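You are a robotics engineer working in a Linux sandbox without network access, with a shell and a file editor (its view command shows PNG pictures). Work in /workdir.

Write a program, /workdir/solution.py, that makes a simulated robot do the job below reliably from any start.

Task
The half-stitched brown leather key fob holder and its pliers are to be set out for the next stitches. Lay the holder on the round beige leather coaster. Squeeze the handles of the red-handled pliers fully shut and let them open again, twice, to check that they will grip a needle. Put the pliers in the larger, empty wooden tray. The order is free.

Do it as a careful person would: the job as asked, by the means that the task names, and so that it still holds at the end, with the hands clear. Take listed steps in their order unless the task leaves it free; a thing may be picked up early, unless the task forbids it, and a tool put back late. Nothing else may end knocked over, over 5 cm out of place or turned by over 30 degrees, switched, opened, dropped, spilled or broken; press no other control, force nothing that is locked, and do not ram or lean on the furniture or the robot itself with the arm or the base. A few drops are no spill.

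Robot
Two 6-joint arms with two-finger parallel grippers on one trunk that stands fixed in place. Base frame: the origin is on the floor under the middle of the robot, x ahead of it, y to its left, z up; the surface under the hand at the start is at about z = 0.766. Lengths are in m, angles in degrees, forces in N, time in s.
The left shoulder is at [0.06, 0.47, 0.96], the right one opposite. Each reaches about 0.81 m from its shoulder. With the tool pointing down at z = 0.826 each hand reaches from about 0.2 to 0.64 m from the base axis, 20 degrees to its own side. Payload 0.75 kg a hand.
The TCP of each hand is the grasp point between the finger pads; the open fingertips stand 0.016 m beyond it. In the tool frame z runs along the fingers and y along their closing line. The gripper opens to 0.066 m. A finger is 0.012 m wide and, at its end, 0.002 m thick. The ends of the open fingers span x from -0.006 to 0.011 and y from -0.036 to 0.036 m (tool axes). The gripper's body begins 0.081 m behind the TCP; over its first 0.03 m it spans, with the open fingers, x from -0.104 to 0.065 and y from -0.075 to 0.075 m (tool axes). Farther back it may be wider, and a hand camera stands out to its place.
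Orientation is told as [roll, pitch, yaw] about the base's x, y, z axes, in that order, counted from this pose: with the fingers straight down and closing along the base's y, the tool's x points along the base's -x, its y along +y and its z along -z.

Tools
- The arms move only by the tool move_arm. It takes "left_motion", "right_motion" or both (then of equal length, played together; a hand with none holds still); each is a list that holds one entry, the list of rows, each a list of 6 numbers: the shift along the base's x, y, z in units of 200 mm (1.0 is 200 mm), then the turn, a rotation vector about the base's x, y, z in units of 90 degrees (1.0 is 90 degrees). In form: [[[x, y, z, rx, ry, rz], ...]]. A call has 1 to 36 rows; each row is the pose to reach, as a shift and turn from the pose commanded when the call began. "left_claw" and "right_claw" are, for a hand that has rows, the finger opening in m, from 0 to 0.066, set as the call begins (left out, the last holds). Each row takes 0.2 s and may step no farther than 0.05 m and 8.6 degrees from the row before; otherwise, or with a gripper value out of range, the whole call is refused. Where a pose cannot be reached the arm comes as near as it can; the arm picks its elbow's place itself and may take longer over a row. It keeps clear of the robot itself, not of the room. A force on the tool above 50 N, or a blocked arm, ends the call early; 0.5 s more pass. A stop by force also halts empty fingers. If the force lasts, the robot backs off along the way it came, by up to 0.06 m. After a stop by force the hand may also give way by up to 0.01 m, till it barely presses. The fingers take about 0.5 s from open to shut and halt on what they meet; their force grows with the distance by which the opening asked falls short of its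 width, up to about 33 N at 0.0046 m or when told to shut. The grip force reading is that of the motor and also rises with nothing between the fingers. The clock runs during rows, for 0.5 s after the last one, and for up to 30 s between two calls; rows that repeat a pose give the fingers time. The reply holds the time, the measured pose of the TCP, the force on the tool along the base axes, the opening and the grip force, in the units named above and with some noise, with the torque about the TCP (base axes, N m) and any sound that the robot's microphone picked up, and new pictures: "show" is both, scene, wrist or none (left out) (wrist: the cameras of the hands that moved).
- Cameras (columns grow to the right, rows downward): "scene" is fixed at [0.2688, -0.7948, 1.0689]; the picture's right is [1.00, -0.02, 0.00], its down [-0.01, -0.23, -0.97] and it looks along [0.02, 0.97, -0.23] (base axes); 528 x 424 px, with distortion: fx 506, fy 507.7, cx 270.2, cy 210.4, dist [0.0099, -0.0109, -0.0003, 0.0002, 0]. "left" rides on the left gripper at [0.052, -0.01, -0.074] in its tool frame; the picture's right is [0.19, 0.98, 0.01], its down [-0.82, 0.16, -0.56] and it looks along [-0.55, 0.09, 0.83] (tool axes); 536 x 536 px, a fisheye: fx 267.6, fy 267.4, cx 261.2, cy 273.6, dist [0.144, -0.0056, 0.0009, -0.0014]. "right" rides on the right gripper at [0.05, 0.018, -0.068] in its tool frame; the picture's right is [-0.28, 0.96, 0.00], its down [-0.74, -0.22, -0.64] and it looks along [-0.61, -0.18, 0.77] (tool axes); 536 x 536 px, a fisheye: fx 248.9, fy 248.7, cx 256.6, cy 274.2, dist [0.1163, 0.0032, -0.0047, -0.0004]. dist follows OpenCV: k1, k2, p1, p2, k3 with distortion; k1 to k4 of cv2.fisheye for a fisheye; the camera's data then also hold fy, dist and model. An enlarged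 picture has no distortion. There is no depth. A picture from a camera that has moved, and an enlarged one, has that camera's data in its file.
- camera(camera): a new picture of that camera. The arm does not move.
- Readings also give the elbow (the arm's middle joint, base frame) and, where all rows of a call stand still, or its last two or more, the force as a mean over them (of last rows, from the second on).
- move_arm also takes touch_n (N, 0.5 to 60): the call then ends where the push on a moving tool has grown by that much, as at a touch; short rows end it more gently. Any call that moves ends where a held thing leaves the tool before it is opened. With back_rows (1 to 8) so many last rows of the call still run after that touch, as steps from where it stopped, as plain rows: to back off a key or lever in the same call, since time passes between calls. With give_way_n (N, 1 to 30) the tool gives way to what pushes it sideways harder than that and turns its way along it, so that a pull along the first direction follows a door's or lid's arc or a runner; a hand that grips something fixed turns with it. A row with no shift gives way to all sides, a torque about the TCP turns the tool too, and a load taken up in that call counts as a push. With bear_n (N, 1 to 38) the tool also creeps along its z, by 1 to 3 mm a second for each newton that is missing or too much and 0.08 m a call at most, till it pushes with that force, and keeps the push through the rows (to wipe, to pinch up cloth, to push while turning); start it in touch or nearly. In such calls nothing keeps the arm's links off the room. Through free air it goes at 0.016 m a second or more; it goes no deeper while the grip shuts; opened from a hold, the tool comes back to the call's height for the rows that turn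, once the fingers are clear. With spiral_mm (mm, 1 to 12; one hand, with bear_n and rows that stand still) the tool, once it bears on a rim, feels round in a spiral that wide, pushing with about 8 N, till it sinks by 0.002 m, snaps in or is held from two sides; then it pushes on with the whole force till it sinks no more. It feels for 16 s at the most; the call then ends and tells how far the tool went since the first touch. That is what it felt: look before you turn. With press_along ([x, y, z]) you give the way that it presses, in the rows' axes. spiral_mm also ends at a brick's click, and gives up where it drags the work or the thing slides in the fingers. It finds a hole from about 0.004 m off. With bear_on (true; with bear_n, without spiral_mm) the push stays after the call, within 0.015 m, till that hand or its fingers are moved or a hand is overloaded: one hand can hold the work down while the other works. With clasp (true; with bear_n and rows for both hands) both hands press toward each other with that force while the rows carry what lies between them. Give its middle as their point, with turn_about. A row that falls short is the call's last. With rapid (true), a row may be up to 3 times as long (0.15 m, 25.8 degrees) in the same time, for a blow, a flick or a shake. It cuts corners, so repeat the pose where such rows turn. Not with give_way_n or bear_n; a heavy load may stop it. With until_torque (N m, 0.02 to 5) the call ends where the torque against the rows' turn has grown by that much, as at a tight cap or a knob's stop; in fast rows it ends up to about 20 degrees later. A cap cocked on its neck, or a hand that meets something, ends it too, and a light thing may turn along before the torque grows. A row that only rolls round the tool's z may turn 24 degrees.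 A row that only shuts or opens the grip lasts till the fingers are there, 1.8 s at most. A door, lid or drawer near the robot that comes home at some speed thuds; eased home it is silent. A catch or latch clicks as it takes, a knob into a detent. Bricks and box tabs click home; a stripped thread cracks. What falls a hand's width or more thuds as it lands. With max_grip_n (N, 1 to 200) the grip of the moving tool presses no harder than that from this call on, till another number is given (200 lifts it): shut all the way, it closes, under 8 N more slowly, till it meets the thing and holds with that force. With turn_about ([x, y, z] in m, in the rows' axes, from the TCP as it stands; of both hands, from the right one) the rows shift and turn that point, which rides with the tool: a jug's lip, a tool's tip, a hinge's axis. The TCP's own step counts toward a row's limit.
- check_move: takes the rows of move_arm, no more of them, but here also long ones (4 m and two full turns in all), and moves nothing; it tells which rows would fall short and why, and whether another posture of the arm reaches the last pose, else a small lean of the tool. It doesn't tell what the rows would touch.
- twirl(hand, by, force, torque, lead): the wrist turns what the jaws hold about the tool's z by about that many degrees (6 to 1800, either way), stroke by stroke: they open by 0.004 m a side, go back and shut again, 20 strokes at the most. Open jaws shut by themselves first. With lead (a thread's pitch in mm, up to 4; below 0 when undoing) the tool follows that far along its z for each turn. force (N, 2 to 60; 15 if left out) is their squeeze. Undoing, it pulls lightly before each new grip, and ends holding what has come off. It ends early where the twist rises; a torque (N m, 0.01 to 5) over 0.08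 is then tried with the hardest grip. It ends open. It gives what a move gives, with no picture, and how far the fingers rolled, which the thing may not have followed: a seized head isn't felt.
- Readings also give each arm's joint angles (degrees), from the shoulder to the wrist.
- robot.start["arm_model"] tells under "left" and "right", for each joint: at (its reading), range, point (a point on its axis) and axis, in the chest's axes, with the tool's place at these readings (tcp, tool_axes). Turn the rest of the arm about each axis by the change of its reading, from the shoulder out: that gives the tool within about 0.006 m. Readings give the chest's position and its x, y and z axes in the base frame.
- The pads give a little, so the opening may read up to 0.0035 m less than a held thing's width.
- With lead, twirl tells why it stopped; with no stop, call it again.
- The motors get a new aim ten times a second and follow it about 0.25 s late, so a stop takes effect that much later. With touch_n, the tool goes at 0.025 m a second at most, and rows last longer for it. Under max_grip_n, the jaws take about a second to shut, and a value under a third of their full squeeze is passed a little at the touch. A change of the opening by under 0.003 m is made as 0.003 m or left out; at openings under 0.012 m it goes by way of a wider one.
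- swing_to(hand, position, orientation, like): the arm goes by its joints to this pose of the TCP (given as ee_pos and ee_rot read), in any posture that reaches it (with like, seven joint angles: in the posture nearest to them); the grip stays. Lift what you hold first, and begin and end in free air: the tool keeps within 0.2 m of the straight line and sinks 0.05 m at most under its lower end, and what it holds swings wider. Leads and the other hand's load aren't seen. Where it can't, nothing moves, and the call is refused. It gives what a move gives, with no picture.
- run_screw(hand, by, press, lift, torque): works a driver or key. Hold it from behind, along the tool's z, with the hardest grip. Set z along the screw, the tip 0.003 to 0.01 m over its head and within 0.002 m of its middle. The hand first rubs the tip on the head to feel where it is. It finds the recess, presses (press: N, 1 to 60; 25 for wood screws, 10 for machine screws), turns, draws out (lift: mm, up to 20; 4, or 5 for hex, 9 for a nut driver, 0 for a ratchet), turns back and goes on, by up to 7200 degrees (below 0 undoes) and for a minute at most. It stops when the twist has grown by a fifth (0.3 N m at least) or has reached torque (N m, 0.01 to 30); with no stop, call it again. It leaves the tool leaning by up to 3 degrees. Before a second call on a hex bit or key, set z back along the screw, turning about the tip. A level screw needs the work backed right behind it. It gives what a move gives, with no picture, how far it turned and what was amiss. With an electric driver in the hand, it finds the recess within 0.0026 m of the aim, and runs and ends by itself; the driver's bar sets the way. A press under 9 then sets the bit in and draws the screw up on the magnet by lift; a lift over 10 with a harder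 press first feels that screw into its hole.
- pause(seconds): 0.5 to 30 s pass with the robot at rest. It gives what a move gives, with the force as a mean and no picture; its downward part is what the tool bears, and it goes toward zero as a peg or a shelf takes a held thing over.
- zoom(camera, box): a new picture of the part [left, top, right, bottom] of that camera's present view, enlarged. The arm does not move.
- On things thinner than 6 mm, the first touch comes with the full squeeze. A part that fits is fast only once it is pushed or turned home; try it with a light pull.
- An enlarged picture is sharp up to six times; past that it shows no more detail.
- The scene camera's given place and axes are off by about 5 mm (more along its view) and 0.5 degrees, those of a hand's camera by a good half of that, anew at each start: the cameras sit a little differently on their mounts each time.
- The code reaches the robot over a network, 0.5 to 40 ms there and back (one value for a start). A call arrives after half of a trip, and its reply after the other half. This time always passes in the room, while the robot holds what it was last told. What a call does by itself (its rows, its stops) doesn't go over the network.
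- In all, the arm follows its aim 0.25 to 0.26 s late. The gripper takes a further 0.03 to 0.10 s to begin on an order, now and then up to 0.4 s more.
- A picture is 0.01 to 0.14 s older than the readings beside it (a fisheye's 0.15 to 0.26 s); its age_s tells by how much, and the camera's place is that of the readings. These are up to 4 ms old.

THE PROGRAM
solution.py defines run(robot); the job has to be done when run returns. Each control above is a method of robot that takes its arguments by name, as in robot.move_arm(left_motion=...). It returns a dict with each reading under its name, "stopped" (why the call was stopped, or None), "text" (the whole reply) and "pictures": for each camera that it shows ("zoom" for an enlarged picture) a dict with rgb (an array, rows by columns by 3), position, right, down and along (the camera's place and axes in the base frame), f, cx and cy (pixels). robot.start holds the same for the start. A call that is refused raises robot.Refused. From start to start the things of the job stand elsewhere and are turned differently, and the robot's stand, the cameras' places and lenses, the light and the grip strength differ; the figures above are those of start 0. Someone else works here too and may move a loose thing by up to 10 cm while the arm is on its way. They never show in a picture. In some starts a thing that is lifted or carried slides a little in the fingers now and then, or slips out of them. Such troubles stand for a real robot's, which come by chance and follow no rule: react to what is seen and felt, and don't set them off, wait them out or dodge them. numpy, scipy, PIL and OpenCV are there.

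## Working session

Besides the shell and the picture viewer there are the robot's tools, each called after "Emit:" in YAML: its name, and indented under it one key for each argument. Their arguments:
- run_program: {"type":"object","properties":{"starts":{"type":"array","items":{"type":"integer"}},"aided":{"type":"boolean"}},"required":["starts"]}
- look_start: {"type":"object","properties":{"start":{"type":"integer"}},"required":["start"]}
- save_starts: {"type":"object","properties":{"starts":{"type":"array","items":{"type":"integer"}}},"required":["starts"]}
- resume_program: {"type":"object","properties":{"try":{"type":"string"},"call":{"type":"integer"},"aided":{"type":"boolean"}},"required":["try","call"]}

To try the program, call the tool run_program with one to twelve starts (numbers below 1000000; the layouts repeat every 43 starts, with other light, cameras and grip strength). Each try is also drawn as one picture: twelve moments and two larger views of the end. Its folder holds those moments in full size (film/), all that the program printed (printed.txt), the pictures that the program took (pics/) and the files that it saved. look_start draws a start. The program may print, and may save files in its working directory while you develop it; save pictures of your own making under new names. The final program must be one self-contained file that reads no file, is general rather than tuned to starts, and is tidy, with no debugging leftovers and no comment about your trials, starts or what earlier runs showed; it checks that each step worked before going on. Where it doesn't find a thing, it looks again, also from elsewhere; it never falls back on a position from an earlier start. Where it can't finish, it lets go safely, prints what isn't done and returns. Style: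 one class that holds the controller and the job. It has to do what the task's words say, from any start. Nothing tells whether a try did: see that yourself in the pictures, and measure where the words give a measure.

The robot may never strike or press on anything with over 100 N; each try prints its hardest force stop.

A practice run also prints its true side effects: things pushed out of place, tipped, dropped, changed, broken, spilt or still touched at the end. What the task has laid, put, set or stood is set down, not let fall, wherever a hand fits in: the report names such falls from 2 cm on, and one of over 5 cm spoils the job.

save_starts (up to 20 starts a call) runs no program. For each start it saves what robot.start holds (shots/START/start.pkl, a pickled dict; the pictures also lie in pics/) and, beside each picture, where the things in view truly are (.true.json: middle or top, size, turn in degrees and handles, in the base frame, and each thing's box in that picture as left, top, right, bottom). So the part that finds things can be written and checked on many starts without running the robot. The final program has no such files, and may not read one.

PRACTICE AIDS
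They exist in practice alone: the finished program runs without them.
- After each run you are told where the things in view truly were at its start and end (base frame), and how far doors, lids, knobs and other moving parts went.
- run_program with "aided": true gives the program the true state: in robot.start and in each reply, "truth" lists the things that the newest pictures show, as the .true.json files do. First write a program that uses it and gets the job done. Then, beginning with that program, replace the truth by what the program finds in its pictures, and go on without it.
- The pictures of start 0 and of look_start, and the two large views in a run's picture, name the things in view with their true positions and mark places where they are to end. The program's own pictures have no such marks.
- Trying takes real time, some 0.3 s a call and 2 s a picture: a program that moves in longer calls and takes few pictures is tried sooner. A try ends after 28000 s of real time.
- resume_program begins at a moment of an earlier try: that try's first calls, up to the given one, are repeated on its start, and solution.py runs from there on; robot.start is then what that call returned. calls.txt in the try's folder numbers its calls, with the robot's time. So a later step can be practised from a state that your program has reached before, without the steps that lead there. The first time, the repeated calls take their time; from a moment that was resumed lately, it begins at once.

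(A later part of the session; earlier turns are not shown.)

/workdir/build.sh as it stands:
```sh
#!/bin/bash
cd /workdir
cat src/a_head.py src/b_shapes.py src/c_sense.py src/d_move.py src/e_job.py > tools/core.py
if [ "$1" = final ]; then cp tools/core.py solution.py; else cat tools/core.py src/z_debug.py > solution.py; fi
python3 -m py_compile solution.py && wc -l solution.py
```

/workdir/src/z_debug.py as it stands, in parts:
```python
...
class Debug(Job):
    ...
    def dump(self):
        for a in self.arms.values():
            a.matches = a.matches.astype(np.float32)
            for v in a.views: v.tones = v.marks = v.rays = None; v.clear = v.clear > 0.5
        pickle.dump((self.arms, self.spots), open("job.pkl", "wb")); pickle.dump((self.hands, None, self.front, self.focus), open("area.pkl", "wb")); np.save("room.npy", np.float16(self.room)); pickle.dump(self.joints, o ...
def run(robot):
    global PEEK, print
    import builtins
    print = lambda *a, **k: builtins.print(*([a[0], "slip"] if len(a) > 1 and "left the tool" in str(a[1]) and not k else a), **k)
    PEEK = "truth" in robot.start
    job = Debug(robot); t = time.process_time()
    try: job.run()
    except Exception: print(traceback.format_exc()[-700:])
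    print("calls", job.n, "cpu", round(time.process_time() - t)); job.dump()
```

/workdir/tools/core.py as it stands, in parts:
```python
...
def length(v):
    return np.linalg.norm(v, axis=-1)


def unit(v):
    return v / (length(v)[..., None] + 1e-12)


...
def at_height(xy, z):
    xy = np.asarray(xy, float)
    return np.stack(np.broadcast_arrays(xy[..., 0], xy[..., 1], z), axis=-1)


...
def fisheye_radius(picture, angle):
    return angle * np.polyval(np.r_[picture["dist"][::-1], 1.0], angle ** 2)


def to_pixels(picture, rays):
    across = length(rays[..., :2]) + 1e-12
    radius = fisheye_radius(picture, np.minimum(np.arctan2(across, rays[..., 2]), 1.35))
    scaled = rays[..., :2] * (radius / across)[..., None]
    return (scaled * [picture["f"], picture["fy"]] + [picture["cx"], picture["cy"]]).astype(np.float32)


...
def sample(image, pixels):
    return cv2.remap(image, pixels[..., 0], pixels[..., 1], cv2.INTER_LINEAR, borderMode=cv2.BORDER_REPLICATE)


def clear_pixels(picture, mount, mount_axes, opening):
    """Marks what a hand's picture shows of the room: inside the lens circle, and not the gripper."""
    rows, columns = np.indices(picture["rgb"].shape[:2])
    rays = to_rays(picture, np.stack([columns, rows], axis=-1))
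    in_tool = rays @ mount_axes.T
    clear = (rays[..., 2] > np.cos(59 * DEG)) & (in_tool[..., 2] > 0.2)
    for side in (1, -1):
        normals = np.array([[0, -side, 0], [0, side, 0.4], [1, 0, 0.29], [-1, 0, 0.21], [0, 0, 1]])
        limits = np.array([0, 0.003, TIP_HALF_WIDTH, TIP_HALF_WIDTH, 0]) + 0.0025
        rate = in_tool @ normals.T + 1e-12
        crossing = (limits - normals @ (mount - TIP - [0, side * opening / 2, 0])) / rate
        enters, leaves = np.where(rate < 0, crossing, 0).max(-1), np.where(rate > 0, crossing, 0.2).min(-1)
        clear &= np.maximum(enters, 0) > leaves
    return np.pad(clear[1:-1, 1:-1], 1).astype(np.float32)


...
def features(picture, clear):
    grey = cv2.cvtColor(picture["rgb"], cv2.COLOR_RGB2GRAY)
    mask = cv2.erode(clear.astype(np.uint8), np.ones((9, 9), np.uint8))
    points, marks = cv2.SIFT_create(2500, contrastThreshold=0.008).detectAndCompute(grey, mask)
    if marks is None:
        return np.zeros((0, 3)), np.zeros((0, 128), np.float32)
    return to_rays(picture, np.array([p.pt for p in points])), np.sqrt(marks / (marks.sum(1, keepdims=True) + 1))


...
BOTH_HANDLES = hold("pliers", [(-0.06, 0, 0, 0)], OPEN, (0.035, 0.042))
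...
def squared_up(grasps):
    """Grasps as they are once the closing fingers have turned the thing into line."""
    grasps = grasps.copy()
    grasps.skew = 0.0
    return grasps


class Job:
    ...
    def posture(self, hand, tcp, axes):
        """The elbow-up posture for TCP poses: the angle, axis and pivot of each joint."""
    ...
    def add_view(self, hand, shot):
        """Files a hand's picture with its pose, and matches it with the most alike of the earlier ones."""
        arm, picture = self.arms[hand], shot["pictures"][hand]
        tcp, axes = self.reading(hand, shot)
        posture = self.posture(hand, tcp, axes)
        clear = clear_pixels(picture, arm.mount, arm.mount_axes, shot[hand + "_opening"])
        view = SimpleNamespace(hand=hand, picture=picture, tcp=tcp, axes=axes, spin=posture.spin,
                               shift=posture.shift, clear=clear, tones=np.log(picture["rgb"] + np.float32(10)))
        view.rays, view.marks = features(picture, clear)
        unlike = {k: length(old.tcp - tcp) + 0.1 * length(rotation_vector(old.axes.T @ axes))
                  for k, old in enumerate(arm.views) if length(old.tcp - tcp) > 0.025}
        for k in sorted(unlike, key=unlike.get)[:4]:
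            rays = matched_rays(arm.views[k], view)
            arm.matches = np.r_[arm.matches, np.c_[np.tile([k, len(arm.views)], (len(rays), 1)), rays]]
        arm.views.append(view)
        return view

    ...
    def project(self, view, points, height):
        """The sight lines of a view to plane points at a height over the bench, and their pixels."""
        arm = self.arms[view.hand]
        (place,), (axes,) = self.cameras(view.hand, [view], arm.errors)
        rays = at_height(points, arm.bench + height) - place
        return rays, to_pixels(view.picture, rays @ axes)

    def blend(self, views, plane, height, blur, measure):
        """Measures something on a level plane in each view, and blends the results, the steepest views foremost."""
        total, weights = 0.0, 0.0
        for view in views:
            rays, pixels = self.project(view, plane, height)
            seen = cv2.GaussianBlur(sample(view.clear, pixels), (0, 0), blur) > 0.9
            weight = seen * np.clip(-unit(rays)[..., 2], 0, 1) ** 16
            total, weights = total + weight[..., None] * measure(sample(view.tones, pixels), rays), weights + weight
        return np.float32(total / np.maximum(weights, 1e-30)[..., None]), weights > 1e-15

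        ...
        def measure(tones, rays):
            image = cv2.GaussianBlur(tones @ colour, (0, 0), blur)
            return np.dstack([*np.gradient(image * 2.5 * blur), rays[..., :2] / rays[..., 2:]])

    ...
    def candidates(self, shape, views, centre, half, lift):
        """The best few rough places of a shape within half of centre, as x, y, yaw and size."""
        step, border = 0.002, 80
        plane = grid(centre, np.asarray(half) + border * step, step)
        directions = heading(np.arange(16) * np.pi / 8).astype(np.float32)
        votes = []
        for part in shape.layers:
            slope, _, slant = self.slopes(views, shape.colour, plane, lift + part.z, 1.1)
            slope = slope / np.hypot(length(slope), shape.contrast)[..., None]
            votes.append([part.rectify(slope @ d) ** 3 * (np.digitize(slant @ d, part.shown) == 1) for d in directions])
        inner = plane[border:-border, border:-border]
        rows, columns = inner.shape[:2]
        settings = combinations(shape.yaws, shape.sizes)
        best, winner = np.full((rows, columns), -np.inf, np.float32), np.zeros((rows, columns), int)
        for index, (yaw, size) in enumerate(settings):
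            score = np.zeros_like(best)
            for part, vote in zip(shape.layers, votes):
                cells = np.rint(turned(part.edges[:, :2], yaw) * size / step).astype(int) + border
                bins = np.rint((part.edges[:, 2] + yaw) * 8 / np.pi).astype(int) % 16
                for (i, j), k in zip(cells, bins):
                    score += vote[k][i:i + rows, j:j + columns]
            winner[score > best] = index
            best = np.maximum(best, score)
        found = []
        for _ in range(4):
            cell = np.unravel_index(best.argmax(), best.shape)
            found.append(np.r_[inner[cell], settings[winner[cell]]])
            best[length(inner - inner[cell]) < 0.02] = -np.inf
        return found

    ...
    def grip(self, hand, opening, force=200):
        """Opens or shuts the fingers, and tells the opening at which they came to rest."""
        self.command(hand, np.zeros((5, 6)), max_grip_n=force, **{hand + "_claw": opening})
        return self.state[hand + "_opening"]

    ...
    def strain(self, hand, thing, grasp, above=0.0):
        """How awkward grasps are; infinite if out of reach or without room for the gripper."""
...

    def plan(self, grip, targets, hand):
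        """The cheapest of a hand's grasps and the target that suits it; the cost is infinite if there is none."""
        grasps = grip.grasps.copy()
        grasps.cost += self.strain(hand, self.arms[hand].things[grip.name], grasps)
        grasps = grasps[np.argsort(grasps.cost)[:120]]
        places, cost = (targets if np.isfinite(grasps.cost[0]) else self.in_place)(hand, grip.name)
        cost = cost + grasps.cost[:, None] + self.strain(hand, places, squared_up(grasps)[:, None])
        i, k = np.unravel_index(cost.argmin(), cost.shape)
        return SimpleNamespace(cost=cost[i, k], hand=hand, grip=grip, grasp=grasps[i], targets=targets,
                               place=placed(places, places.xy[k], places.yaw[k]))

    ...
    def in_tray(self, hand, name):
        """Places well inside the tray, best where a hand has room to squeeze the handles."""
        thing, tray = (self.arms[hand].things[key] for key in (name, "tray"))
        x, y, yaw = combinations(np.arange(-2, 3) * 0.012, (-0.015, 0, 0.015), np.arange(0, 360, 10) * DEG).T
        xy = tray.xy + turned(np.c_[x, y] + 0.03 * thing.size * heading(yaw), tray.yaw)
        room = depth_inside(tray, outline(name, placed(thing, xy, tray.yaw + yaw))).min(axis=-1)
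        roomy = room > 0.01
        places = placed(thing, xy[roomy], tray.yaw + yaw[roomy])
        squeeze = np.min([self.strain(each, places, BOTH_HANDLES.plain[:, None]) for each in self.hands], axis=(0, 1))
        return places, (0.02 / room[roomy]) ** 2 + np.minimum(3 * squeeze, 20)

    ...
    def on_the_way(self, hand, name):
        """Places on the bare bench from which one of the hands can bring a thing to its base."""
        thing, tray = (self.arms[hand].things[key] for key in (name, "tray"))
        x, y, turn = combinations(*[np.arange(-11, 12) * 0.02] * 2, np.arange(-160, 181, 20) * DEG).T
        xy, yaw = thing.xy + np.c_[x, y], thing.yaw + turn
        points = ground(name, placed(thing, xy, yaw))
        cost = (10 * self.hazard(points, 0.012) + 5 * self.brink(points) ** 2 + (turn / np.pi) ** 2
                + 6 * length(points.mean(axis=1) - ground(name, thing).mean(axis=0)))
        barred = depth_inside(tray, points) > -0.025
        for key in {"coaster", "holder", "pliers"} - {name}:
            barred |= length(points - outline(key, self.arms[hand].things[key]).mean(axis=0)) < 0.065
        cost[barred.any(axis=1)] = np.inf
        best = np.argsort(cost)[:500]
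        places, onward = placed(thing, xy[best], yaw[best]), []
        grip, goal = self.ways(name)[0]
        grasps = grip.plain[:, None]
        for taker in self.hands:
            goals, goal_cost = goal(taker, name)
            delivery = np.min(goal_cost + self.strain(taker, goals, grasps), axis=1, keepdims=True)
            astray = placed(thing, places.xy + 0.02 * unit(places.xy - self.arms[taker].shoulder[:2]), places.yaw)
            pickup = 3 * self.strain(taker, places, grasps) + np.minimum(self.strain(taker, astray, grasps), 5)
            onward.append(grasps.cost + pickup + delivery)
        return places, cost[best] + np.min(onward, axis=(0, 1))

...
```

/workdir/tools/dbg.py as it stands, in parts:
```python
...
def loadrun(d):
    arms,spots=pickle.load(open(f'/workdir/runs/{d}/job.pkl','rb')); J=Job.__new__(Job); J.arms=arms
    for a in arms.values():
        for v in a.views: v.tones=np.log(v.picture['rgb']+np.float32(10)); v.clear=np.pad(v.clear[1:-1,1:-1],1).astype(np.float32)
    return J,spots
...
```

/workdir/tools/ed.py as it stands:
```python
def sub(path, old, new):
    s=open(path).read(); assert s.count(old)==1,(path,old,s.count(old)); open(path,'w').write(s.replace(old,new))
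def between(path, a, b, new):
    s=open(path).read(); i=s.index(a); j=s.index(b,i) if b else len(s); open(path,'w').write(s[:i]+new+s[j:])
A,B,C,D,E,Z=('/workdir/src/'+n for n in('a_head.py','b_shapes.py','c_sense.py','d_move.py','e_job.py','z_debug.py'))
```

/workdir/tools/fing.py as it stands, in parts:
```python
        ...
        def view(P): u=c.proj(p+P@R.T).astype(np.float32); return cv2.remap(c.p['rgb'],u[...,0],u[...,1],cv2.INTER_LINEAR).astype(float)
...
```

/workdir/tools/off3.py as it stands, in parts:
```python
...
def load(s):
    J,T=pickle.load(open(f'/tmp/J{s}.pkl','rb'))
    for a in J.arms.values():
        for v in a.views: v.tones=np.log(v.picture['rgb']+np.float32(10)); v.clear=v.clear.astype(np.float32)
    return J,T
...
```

```bash
cd /workdir && cat runs/035_start42/printed.txt; echo ---; tail -4 runs/035_start42/calls.txt; ls -la --time-style=full-iso runs/035_start42 runs/035_start41 | head -30; ls runs/035_start42/pics | tr '\n' ' '; cat runs/035_start42/pics/007_right.json 2>/dev/null | head -c 700; free -m; ulimit -a | grep -i "mem\|cpu\|stack"; cat /sys/fs/cgroup/memory.max /sys/fs/cgroup/memory.peak /sys/fs/cgroup/memory.events 2>/dev/null
```

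```text
---
29 50.7 s move_arm
30 53.3 s move_arm
31 54.0 s move_arm
32 58.3 s move_arm
runs/035_start41:
total 1236
drwxr-xr-x   4 agent agent    4096 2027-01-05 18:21:52.099620591 +0000 .
drwxr-xr-x 121 agent agent    4096 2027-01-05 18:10:48.551588869 +0000 ..
-rw-r--r--   1 agent agent    3087 1970-01-01 00:00:00.000000000 +0000 calls.txt
drwxr-xr-x   2 agent agent    4096 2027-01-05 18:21:52.079620590 +0000 film
-rw-r--r--   1 agent agent 1175152 1970-01-01 00:00:00.000000000 +0000 film.png
drwxr-xr-x   2 agent agent    4096 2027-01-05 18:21:27.358549750 +0000 pics
-rw-r--r--   1 agent agent       0 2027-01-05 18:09:52.057936453 +0000 printed.txt
-rw-r--r--   1 agent agent   69089 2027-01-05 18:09:51.757122435 +0000 solution.py

runs/035_start42:
total 1224
drwxr-xr-x   4 agent agent    4096 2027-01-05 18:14:58.671600827 +0000 .
drwxr-xr-x 121 agent agent    4096 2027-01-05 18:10:48.551588869 +0000 ..
-rw-r--r--   1 agent agent     595 1970-01-01 00:00:00.000000000 +0000 calls.txt
drwxr-xr-x   2 agent agent    4096 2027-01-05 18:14:58.275600808 +0000 film
-rw-r--r--   1 agent agent 1160724 1970-01-01 00:00:00.000000000 +0000 film.png
drwxr-xr-x   2 agent agent    4096 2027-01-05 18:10:38.988506235 +0000 pics
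-rw-r--r--   1 agent agent       0 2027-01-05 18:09:50.525050689 +0000 printed.txt
-rw-r--r--   1 agent agent   69089 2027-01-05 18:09:50.238105351 +0000 solution.py
000_left.json 000_left.png 000_right.json 000_right.png 000_scene.json 000_scene.png 008_left.json 008_left.png 010_left.json 010_left.png 013_left.json 013_left.png 015_left.json 015_left.png 018_left.json 018_left.png 020_left.json 020_left.png 027_right.json 027_right.png 029_right.json 029_right.png 032_right.json 032_right.png 034_right.json 034_right.png 037_right.json 037_right.png 039_right.json 039_right.png                total        used        free      shared  buff/cache   available
Mem:            3983         369        3594          13         246        3614
Swap:              0           0           0
max locked memory           (kbytes, -l) 8192
max memory size             (kbytes, -m) unlimited
stack size                  (kbytes, -s) 8192
cpu time                   (seconds, -t) unlimited
virtual memory              (kbytes, -v) unlimited
```

View /workdir/runs/035_start42/film.png

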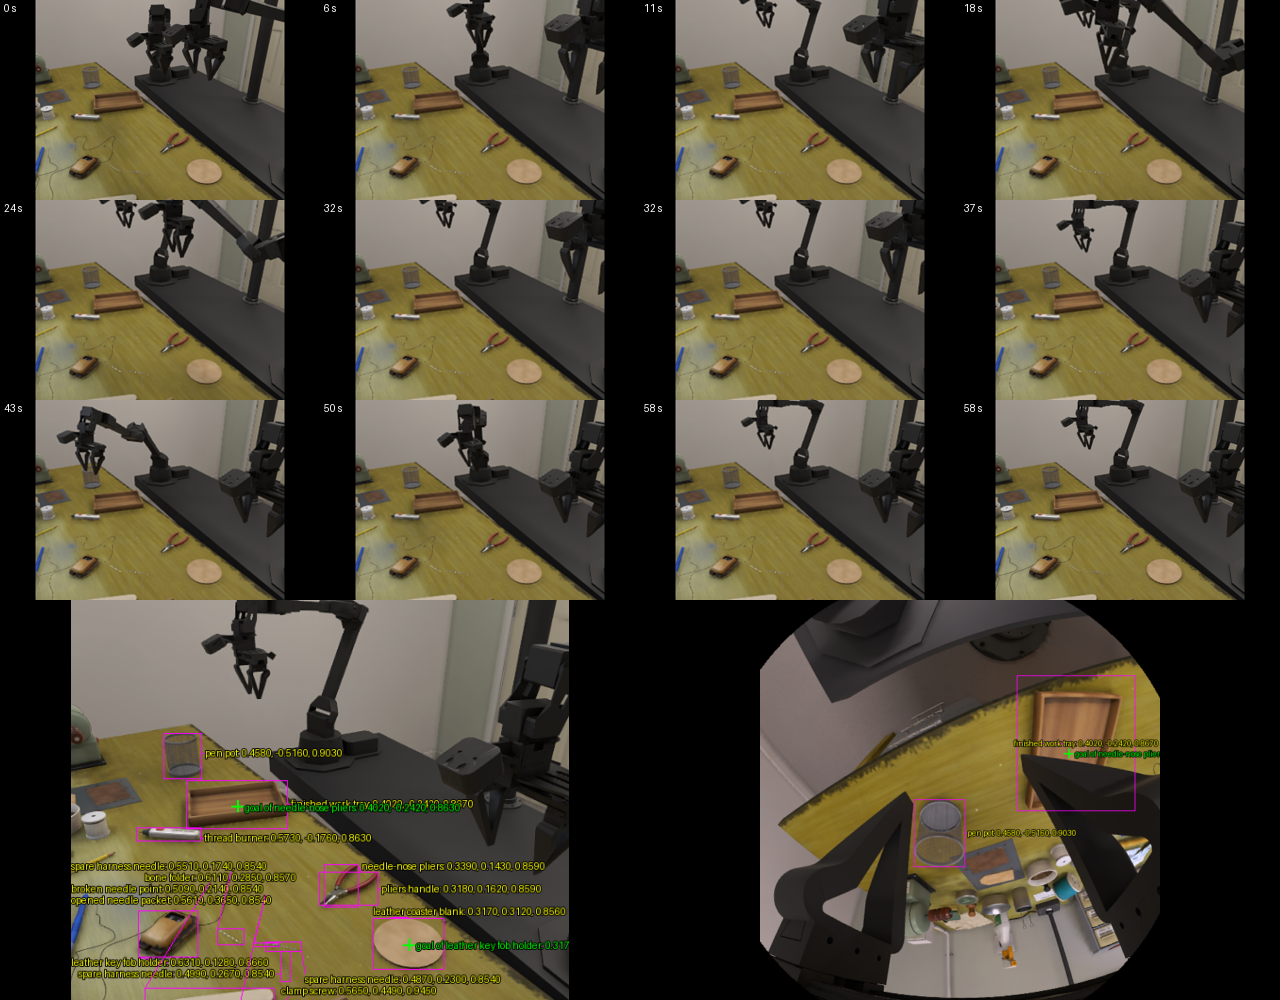

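```bash
cd /workdir && cp tools/core.py /tmp/core_old.py && rm -rf src_v4 && cp -r src src_v4 && grep -n "tones\|\.clear\|:, None\]" src/[a-e]*.py | grep -v "def streaks" | cut -c1-170; python3 - <<'EOF'
import sys; sys.path.insert(0,'tools')
from ed import *
def anywhere(old,new):
    P=[p for p in (A,B,C,D,E) if old in open(p).read()]; assert len(P)==1,(old,P); sub(P[0],old,new)
anywhere('''    return angle * np.polyval(np.r_[picture["dist"][::-1], 1.0], angle ** 2)''','''    return angle * np.polyval(np.float32([*picture["dist"][::-1], 1.0]), angle ** 2)''')
anywhere('''def to_pixels(picture, rays):
''','''def to_pixels(picture, rays):
    rays = np.asarray(rays, np.float32)
''')
anywhere('''    return (scaled * [picture["f"], picture["fy"]] + [picture["cx"], picture["cy"]]).astype(np.float32)''',
'''    return scaled * np.float32([picture["f"], picture["fy"]]) + np.float32([picture["cx"], picture["cy"]])''')
anywhere('''    return np.pad(clear[1:-1, 1:-1], 1).astype(np.float32)''','''    return np.pad(clear[1:-1, 1:-1], 1).astype(np.uint8)''')
anywhere('cv2.erode(clear.astype(np.uint8), ','cv2.erode(clear, ')
anywhere('''shift=posture.shift, clear=clear, tones=np.log(picture["rgb"] + np.float32(10)))''','''shift=posture.shift, clear=clear)''')
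anywhere('''        rays = at_height(points, arm.bench + height) - place
        return rays, to_pixels(view.picture, rays @ axes)''','''        rays = np.float32(at_height(points, arm.bench + height)) - np.float32(place)
        return rays, to_pixels(view.picture, rays @ np.float32(axes))''')
anywhere('''            seen = cv2.GaussianBlur(sample(view.clear, pixels), (0, 0), blur) > 0.9
            weight = seen * np.clip(-unit(rays)[..., 2], 0, 1) ** 16
            total, weights = total + weight[..., None] * measure(sample(view.tones, pixels), rays), weights + weight
        return np.float32(total / np.maximum(weights, 1e-30)[..., None]), weights > 1e-15''',
'''            tones = sample(np.log(view.picture["rgb"] + np.float32(10)), pixels)
            seen = cv2.GaussianBlur(sample(np.float32(view.clear), pixels), (0, 0), blur) > 0.9
            weight = seen * np.clip(-rays[..., 2] / length(rays), 0, 1) ** 16
            total, weights = total + weight[..., None] * measure(tones, rays), weights + weight
        return total / np.maximum(weights, 1e-30)[..., None], weights > 1e-15''')
anywhere('''            votes.append([part.rectify(slope @ d) ** 3 * (np.digitize(slant @ d, part.shown) == 1) for d in directions])''',
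'''            votes.append([np.int16(200 * part.rectify(slope @ d) ** 3) * (np.digitize(slant @ d, part.shown) == 1)
                          for d in directions])''')
anywhere('score = np.zeros_like(best)','score = np.zeros_like(best, np.int16)')
anywhere('''    def plan(self, grip, targets, hand):''','''    def strains(self, hand, places, grasps):
        """The strain of each grasp, by rows, at each of many places; a few at a time, to spare memory."""
        return np.concatenate([self.strain(hand, places, grasps[k:k + 12, None]) for k in range(0, len(grasps), 12)])

    def plan(self, grip, targets, hand):''')
anywhere('self.strain(hand, places, squared_up(grasps)[:, None])','self.strains(hand, places, squared_up(grasps))')
anywhere('self.strain(each, places, BOTH_HANDLES.plain[:, None])','self.strains(each, places, BOTH_HANDLES.plain)')
anywhere('grasps = grip.plain[:, None]','grasps = grip.plain')
anywhere('self.strain(taker, goals, grasps)','self.strains(taker, goals, grasps)')
anywhere('3 * self.strain(taker, places, grasps) + np.minimum(self.strain(taker, astray, grasps), 5)','3 * self.strains(taker, places, grasps) + np.minimum(self.strains(taker, astray, grasps), 5)')
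anywhere('onward.append(grasps.cost + pickup + delivery)','onward.append(grasps.cost[:, None] + pickup + delivery)')
sub(Z,'v.tones = v.marks = v.rays = None','v.marks = v.rays = None')
sub(Z,'''round(time.process_time() - t)); job.dump()''','''round(time.process_time() - t), "MB", __import__("resource").getrusage(0).ru_maxrss // 1024); job.dump()''')
sub('tools/dbg.py',"v.tones=np.log(v.picture['rgb']+np.float32(10)); v.clear=np.pad(v.clear[1:-1,1:-1],1).astype(np.float32)","v.clear=np.pad(v.clear[1:-1,1:-1],1).astype(np.uint8)")
EOF
./build.sh; python3 -c "import numpy; print(numpy.__version__)"; OMP_NUM_THREADS=1 python3 tools/memory.py 034_start108 /tmp/room_new.npy; python3 -c "
import numpy as np
a,b=np.load('/tmp/room_old.npy'),np.load('/tmp/room_new.npy'); print((a==0).sum(),(b==0).sum(),((a==0)!=(b==0)).sum())"
```

```text
src/a_head.py:134:    return start + share[:, None] * (goal - start) + swerve[..., None] * left
src/a_head.py:223:    greyness, lightness = tones @ np.float32([-0.5, -0.5, 1]), tones @ np.float32([0, 0.5, 0.5])
src/b_shapes.py:98:    return length(outline(name, before)[:, None] - outline(name, after)).min(axis=1).max()
src/c_sense.py:89:                               shift=posture.shift, clear=clear, tones=np.log(picture["rgb"] + np.float32(10)))
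src/c_sense.py:125:            spot = p + a * ((x[8] - p[:, 2]) / np.minimum(a[:, 2], -0.01))[:, None]
src/c_sense.py:160:            seen = cv2.GaussianBlur(sample(view.clear, pixels), (0, 0), blur) > 0.9
src/c_sense.py:162:            total, weights = total + weight[..., None] * measure(sample(view.tones, pixels), rays), weights + weight
src/c_sense.py:167:        def measure(tones, rays):
src/c_sense.py:168:            image = cv2.GaussianBlur(tones @ colour, (0, 0), blur)
src/c_sense.py:267:        cv2.fillConvexPoly(view.clear, cv2.convexHull(pixels.reshape(-1, 2).astype(np.int32)), 0)
src/c_sense.py:361:        warmth = np.median(self.blend(views, inside, 0.002, 1.1, lambda tones, _: tones)[0] @ WARMTH)
src/c_sense.py:369:            values, seen = self.blend(arm.overview, plane, 0.0005, 6.0, lambda tones, _: streaks(tones))
src/d_move.py:34:        tcps -= unit(spans * [1, 1, 0]) * np.maximum(length(spans[:, :2]) - room, 0)[:, None]
src/d_move.py:47:        return np.cumsum(np.repeat(steps / parts[:, None], parts, axis=0), axis=0)[:36]
src/e_job.py:52:        clearance = self.clearance(hand, tip + above * UP, axes, grasp.opening)
src/e_job.py:66:        cost = cost + grasps.cost[:, None] + self.strain(hand, places, squared_up(grasps)[:, None])
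src/e_job.py:100:        squeeze = np.min([self.strain(each, places, BOTH_HANDLES.plain[:, None]) for each in self.hands], axis=(0, 1))
src/e_job.py:123:        grasps = grip.plain[:, None]
1359 solution.py
2.3.5
after import 97
views 38 rss 140
clear peak MB 59 cpu 0.1
pliers peak MB 65 cpu 5.9
holder peak MB 110 cpu 8.7
coaster peak MB 65 cpu 3.5
tray peak MB 94 cpu 18.7
room peak MB 168 cpu 8.0
plan pliers peak MB 24 cpu 1.1
plan holder peak MB 36 cpu 2.2
way pliers peak MB 34 cpu 6.7
max rss 338
34607 34607 4
```

```bash
cd /workdir && ./build.sh final && awk 'length>120' solution.py | wc -l && wc solution.py && cp solution.py final_v4.py && python3 -c "import ast;ast.parse(open('solution.py').read())" && grep -n "open(\|np.load\|pickle\|debug\|truth" solution.py | head; sed -n 1,200p solution.py
```

```text
1272 solution.py
0
 1272  8142 69489 solution.py
"""Sets out a leather key fob holder and its pliers for the next stitches.

Each hand first photographs the bench from several places. Features matched between these pictures
give the errors of its joint readings and the height of the bench. The things are then found by their
outlines, and looked at again right before they are taken, before they are set down, and afterwards.

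Lengths are in m and angles in radians. A hand's pose is (tip, axes): the point midway between the
ends of its fingers, and the tool's axes as columns.
"""
from contextlib import suppress
from types import SimpleNamespace

import cv2
import numpy as np
from scipy.ndimage import map_coordinates
from scipy.optimize import minimize
from scipy.spatial.transform import Rotation

DEG = np.pi / 180
UP = np.array([0.0, 0.0, 1.0])
DOWNWARD = np.diag([-1.0, 1.0, -1.0])
SIDE = {"left": 1, "right": -1}

OPEN, EMPTY = 0.066, 0.003  # finger openings: the widest, and one that shows there is nothing between them
TIP = np.array([0.004, 0.0, 0.016])  # the fingers' ends in the tool frame
TIP_HALF_WIDTH = 0.005
# The gripper's outer corners in tool axes, counted from the tip: those of the shut fingers, and of the body.
FINGERS = np.array([[x * (TIP_HALF_WIDTH + 0.25 * min(h, 0.055)), y * (0.003 + 0.4 * h), -h]
                    for h in np.arange(6) * 0.015 for x in (1, -1) for y in (1, -1)])
BODY = np.array([[x, side * y, z] for side in (1, -1)
                 for x, y, z in [(0.065, 0.03, -0.078), (0.0, 0.075, -0.081), (-0.125, 0.03, -0.095)]]) - TIP
PLATE_CORNER, PLATE_TOP = (0.176, 0.606), 0.84  # of the plate that the arms stand on, with the margin that they keep

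UPPER_ARM_KINK = 11.3 * DEG  # the upper arm leans by this much when the shoulder reads zero
MAX_STRETCH = 0.601  # from shoulder to wrist
SOFTNESS = np.array([0.3, 0.36, 0.2, 0.0, 0.8, 0.0]) * DEG  # how far each joint gives per N m
# The friction of each joint in N m, going back and going forward: a constant, and a part per m of reach.
FRICTION = np.array([[-0.3, -0.85, -1.7, 0, -0.37, 0], [0.3, 0.6, 1.7, 0, 0.37, 0]])
FRICTION_PER_REACH = np.array([[0, -6.0, 0, 0, 0, 0], [0, 2.8, 0, 0, 0, 0]])
BRISK, STEADY, CALM, GENTLE = 0.04, 0.026, 0.018, 0.006  # the longest step of a row

# Likely errors of the readings from shoulder to tool (5) and of the camera's turn on its mount (3).
ERROR_SPREAD = np.array([0.2, 0.2, 3.0, 3.0, 3.0, 0.15, 0.15, 0.15]) * DEG

# The bearings of the sectors that make up the left arm's reach; the right arm mirrors them.
SECTORS = np.array([-38, 12, 62, 112]) * DEG
# From where a sector is photographed: the distance from the shoulder, the bearing and yaw within it, and the pitch.
SURVEY = np.array([[0.25, 22, 38, 0], [0.415, 23, 38, 0], [0.555, 4, 18, 10],
                   [0.564, -15, 3, 15], [0.475, -22, 38, -5], [0.355, -2, 58, -5]]) * [1, DEG, DEG, DEG]
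PARK = (0.27, 0.42)
# Heights of the tips over the bench: clear of everything, for a look at one thing, before a grasp, and with a load.
HIGH, LOOKOUT, HOVER, CARRY = 0.2, 0.15, 0.11, 0.019
PRESS = 0.004  # how far below a surface the tips are sent to be sure that they touch it


# ---------------------------------------------------------------------------------------- geometry

def other(hand):
    return "left" if hand == "right" else "right"


def length(v):
    return np.linalg.norm(v, axis=-1)


def unit(v):
    return v / (length(v)[..., None] + 1e-12)


def dot(a, b):
    return np.sum(a * b, axis=-1)


def apply(matrix, v):
    return np.einsum("...ij,...j->...i", matrix, v)


def wrap(angle):
    return (angle + np.pi) % (2 * np.pi) - np.pi


def heading(yaw):
    return np.stack([np.cos(yaw), np.sin(yaw)], axis=-1)


def turned(xy, yaw):
    """Plane vectors turned by yaw."""
    xy = np.asarray(xy, float)
    return xy[..., :1] * heading(yaw) + xy[..., 1:] * heading(yaw + np.pi / 2)


def at_height(xy, z):
    xy = np.asarray(xy, float)
    return np.stack(np.broadcast_arrays(xy[..., 0], xy[..., 1], z), axis=-1)


def rotation(vector):
    vector = np.asarray(vector, float)
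    return Rotation.from_rotvec(vector.reshape(-1, 3)).as_matrix().reshape(vector.shape + (3,))


def rotation_vector(matrix):
    return Rotation.from_matrix(matrix).as_rotvec()


def tool_axes(yaw, pitch=0.0, roll=0.0):
    """Fingers down and closing across yaw; pitch swings their ends toward yaw, roll tips the closing line."""
    angles = np.stack(np.broadcast_arrays(yaw, roll, -pitch), axis=-1)
    return Rotation.from_euler("ZXY", angles.reshape(-1, 3)).as_matrix().reshape(angles.shape + (3,)) @ DOWNWARD


def lean_and_yaw(axes):
    """Splits tool axes into a level rotation vector and the yaw of the upright tool."""
    normal = np.cross(-UP, axes[..., 2])
    lean = unit(normal) * np.arctan2(length(normal), -axes[..., 2, 2])[..., None]
    upright = rotation(-lean) @ axes
    return lean, np.arctan2(-upright[..., 1, 0], -upright[..., 0, 0])


def combinations(*choices):
    return np.stack(np.meshgrid(*choices, indexing="ij"), axis=-1).reshape(-1, len(choices))


def grid(centre, half, step):
    """Plane points around centre; the first index runs along x, the second along y."""
    x, y = (c + np.arange(-h, h, step) for c, h in zip(centre, np.broadcast_to(half, 2)))
    return np.stack(np.meshgrid(x, y, indexing="ij"), axis=-1)


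def curve(start, goal, bow, share):
    """Coordinates at shares of the way from start to goal; bow holds the way's swerve to the left and its S-bend."""
    swerve = np.asarray(bow) @ np.sin(np.outer([np.pi, 2 * np.pi], share))
    left = np.r_[turned(unit((goal - start)[:2]), np.pi / 2), np.zeros(4)]
    return start + share[:, None] * (goal - start) + swerve[..., None] * left


# ---------------------------------------------------------------------------------------- pictures

def fisheye_radius(picture, angle):
    return angle * np.polyval(np.float32([*picture["dist"][::-1], 1.0]), angle ** 2)


def to_pixels(picture, rays):
    rays = np.asarray(rays, np.float32)
    across = length(rays[..., :2]) + 1e-12
    radius = fisheye_radius(picture, np.minimum(np.arctan2(across, rays[..., 2]), 1.35))
    scaled = rays[..., :2] * (radius / across)[..., None]
    return scaled * np.float32([picture["f"], picture["fy"]]) + np.float32([picture["cx"], picture["cy"]])


def to_rays(picture, pixels):
    scaled = (pixels - [picture["cx"], picture["cy"]]) / [picture["f"], picture["fy"]]
    angles = np.linspace(0, 1.35, 1000)
    angle = np.interp(length(scaled), fisheye_radius(picture, angles), angles)
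    return at_height(unit(scaled) * np.sin(angle)[..., None], np.cos(angle))


def sample(image, pixels):
    return cv2.remap(image, pixels[..., 0], pixels[..., 1], cv2.INTER_LINEAR, borderMode=cv2.BORDER_REPLICATE)


def clear_pixels(picture, mount, mount_axes, opening):
    """Marks what a hand's picture shows of the room: inside the lens circle, and not the gripper."""
    rows, columns = np.indices(picture["rgb"].shape[:2])
    rays = to_rays(picture, np.stack([columns, rows], axis=-1))
    in_tool = rays @ mount_axes.T
    clear = (rays[..., 2] > np.cos(59 * DEG)) & (in_tool[..., 2] > 0.2)
    for side in (1, -1):
        normals = np.array([[0, -side, 0], [0, side, 0.4], [1, 0, 0.29], [-1, 0, 0.21], [0, 0, 1]])
        limits = np.array([0, 0.003, TIP_HALF_WIDTH, TIP_HALF_WIDTH, 0]) + 0.0025
        rate = in_tool @ normals.T + 1e-12
        crossing = (limits - normals @ (mount - TIP - [0, side * opening / 2, 0])) / rate
        enters, leaves = np.where(rate < 0, crossing, 0).max(-1), np.where(rate > 0, crossing, 0.2).min(-1)
        clear &= np.maximum(enters, 0) > leaves
    return np.pad(clear[1:-1, 1:-1], 1).astype(np.uint8)


def mount_from_fingers(pictures, mount, mount_axes):
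    """Corrects the camera's place in the tool frame by where its pictures show the open fingers' ends."""
    brightest = np.sort([p["rgb"].max(axis=2) for p in pictures], axis=0)[-2].astype(np.float32)
    plane = grid(TIP[:2], (0.016, 0.046), 0.0001)
    x, y = plane[:, 0, 0], plane[0, :, 1]
    fitted = mount.copy()
    for _ in range(3):
        image = sample(brightest, to_pixels(pictures[0], (at_height(plane, TIP[2]) - fitted) @ mount_axes))
        dark = image < (np.percentile(image, 2) + np.median(image)) / 2
        corners = []
        for side in (1, -1):
            inner = np.where(dark & (side * y > 0.02), side * y, 1.0).min(axis=1)
            edge = inner < inner.min() + 0.001
            corners.append((x[edge].max(), side * np.median(inner[edge])))
        corners = np.array(corners)
        scale = OPEN / (corners[0, 1] - corners[1, 1])
        fitted = TIP + [TIP_HALF_WIDTH, 0, 0] - scale * (at_height(corners.mean(axis=0), TIP[2]) - fitted)
    return fitted if length(fitted - mount) < 0.015 else mount


def features(picture, clear):
    grey = cv2.cvtColor(picture["rgb"], cv2.COLOR_RGB2GRAY)
    mask = cv2.erode(clear, np.ones((9, 9), np.uint8))
```

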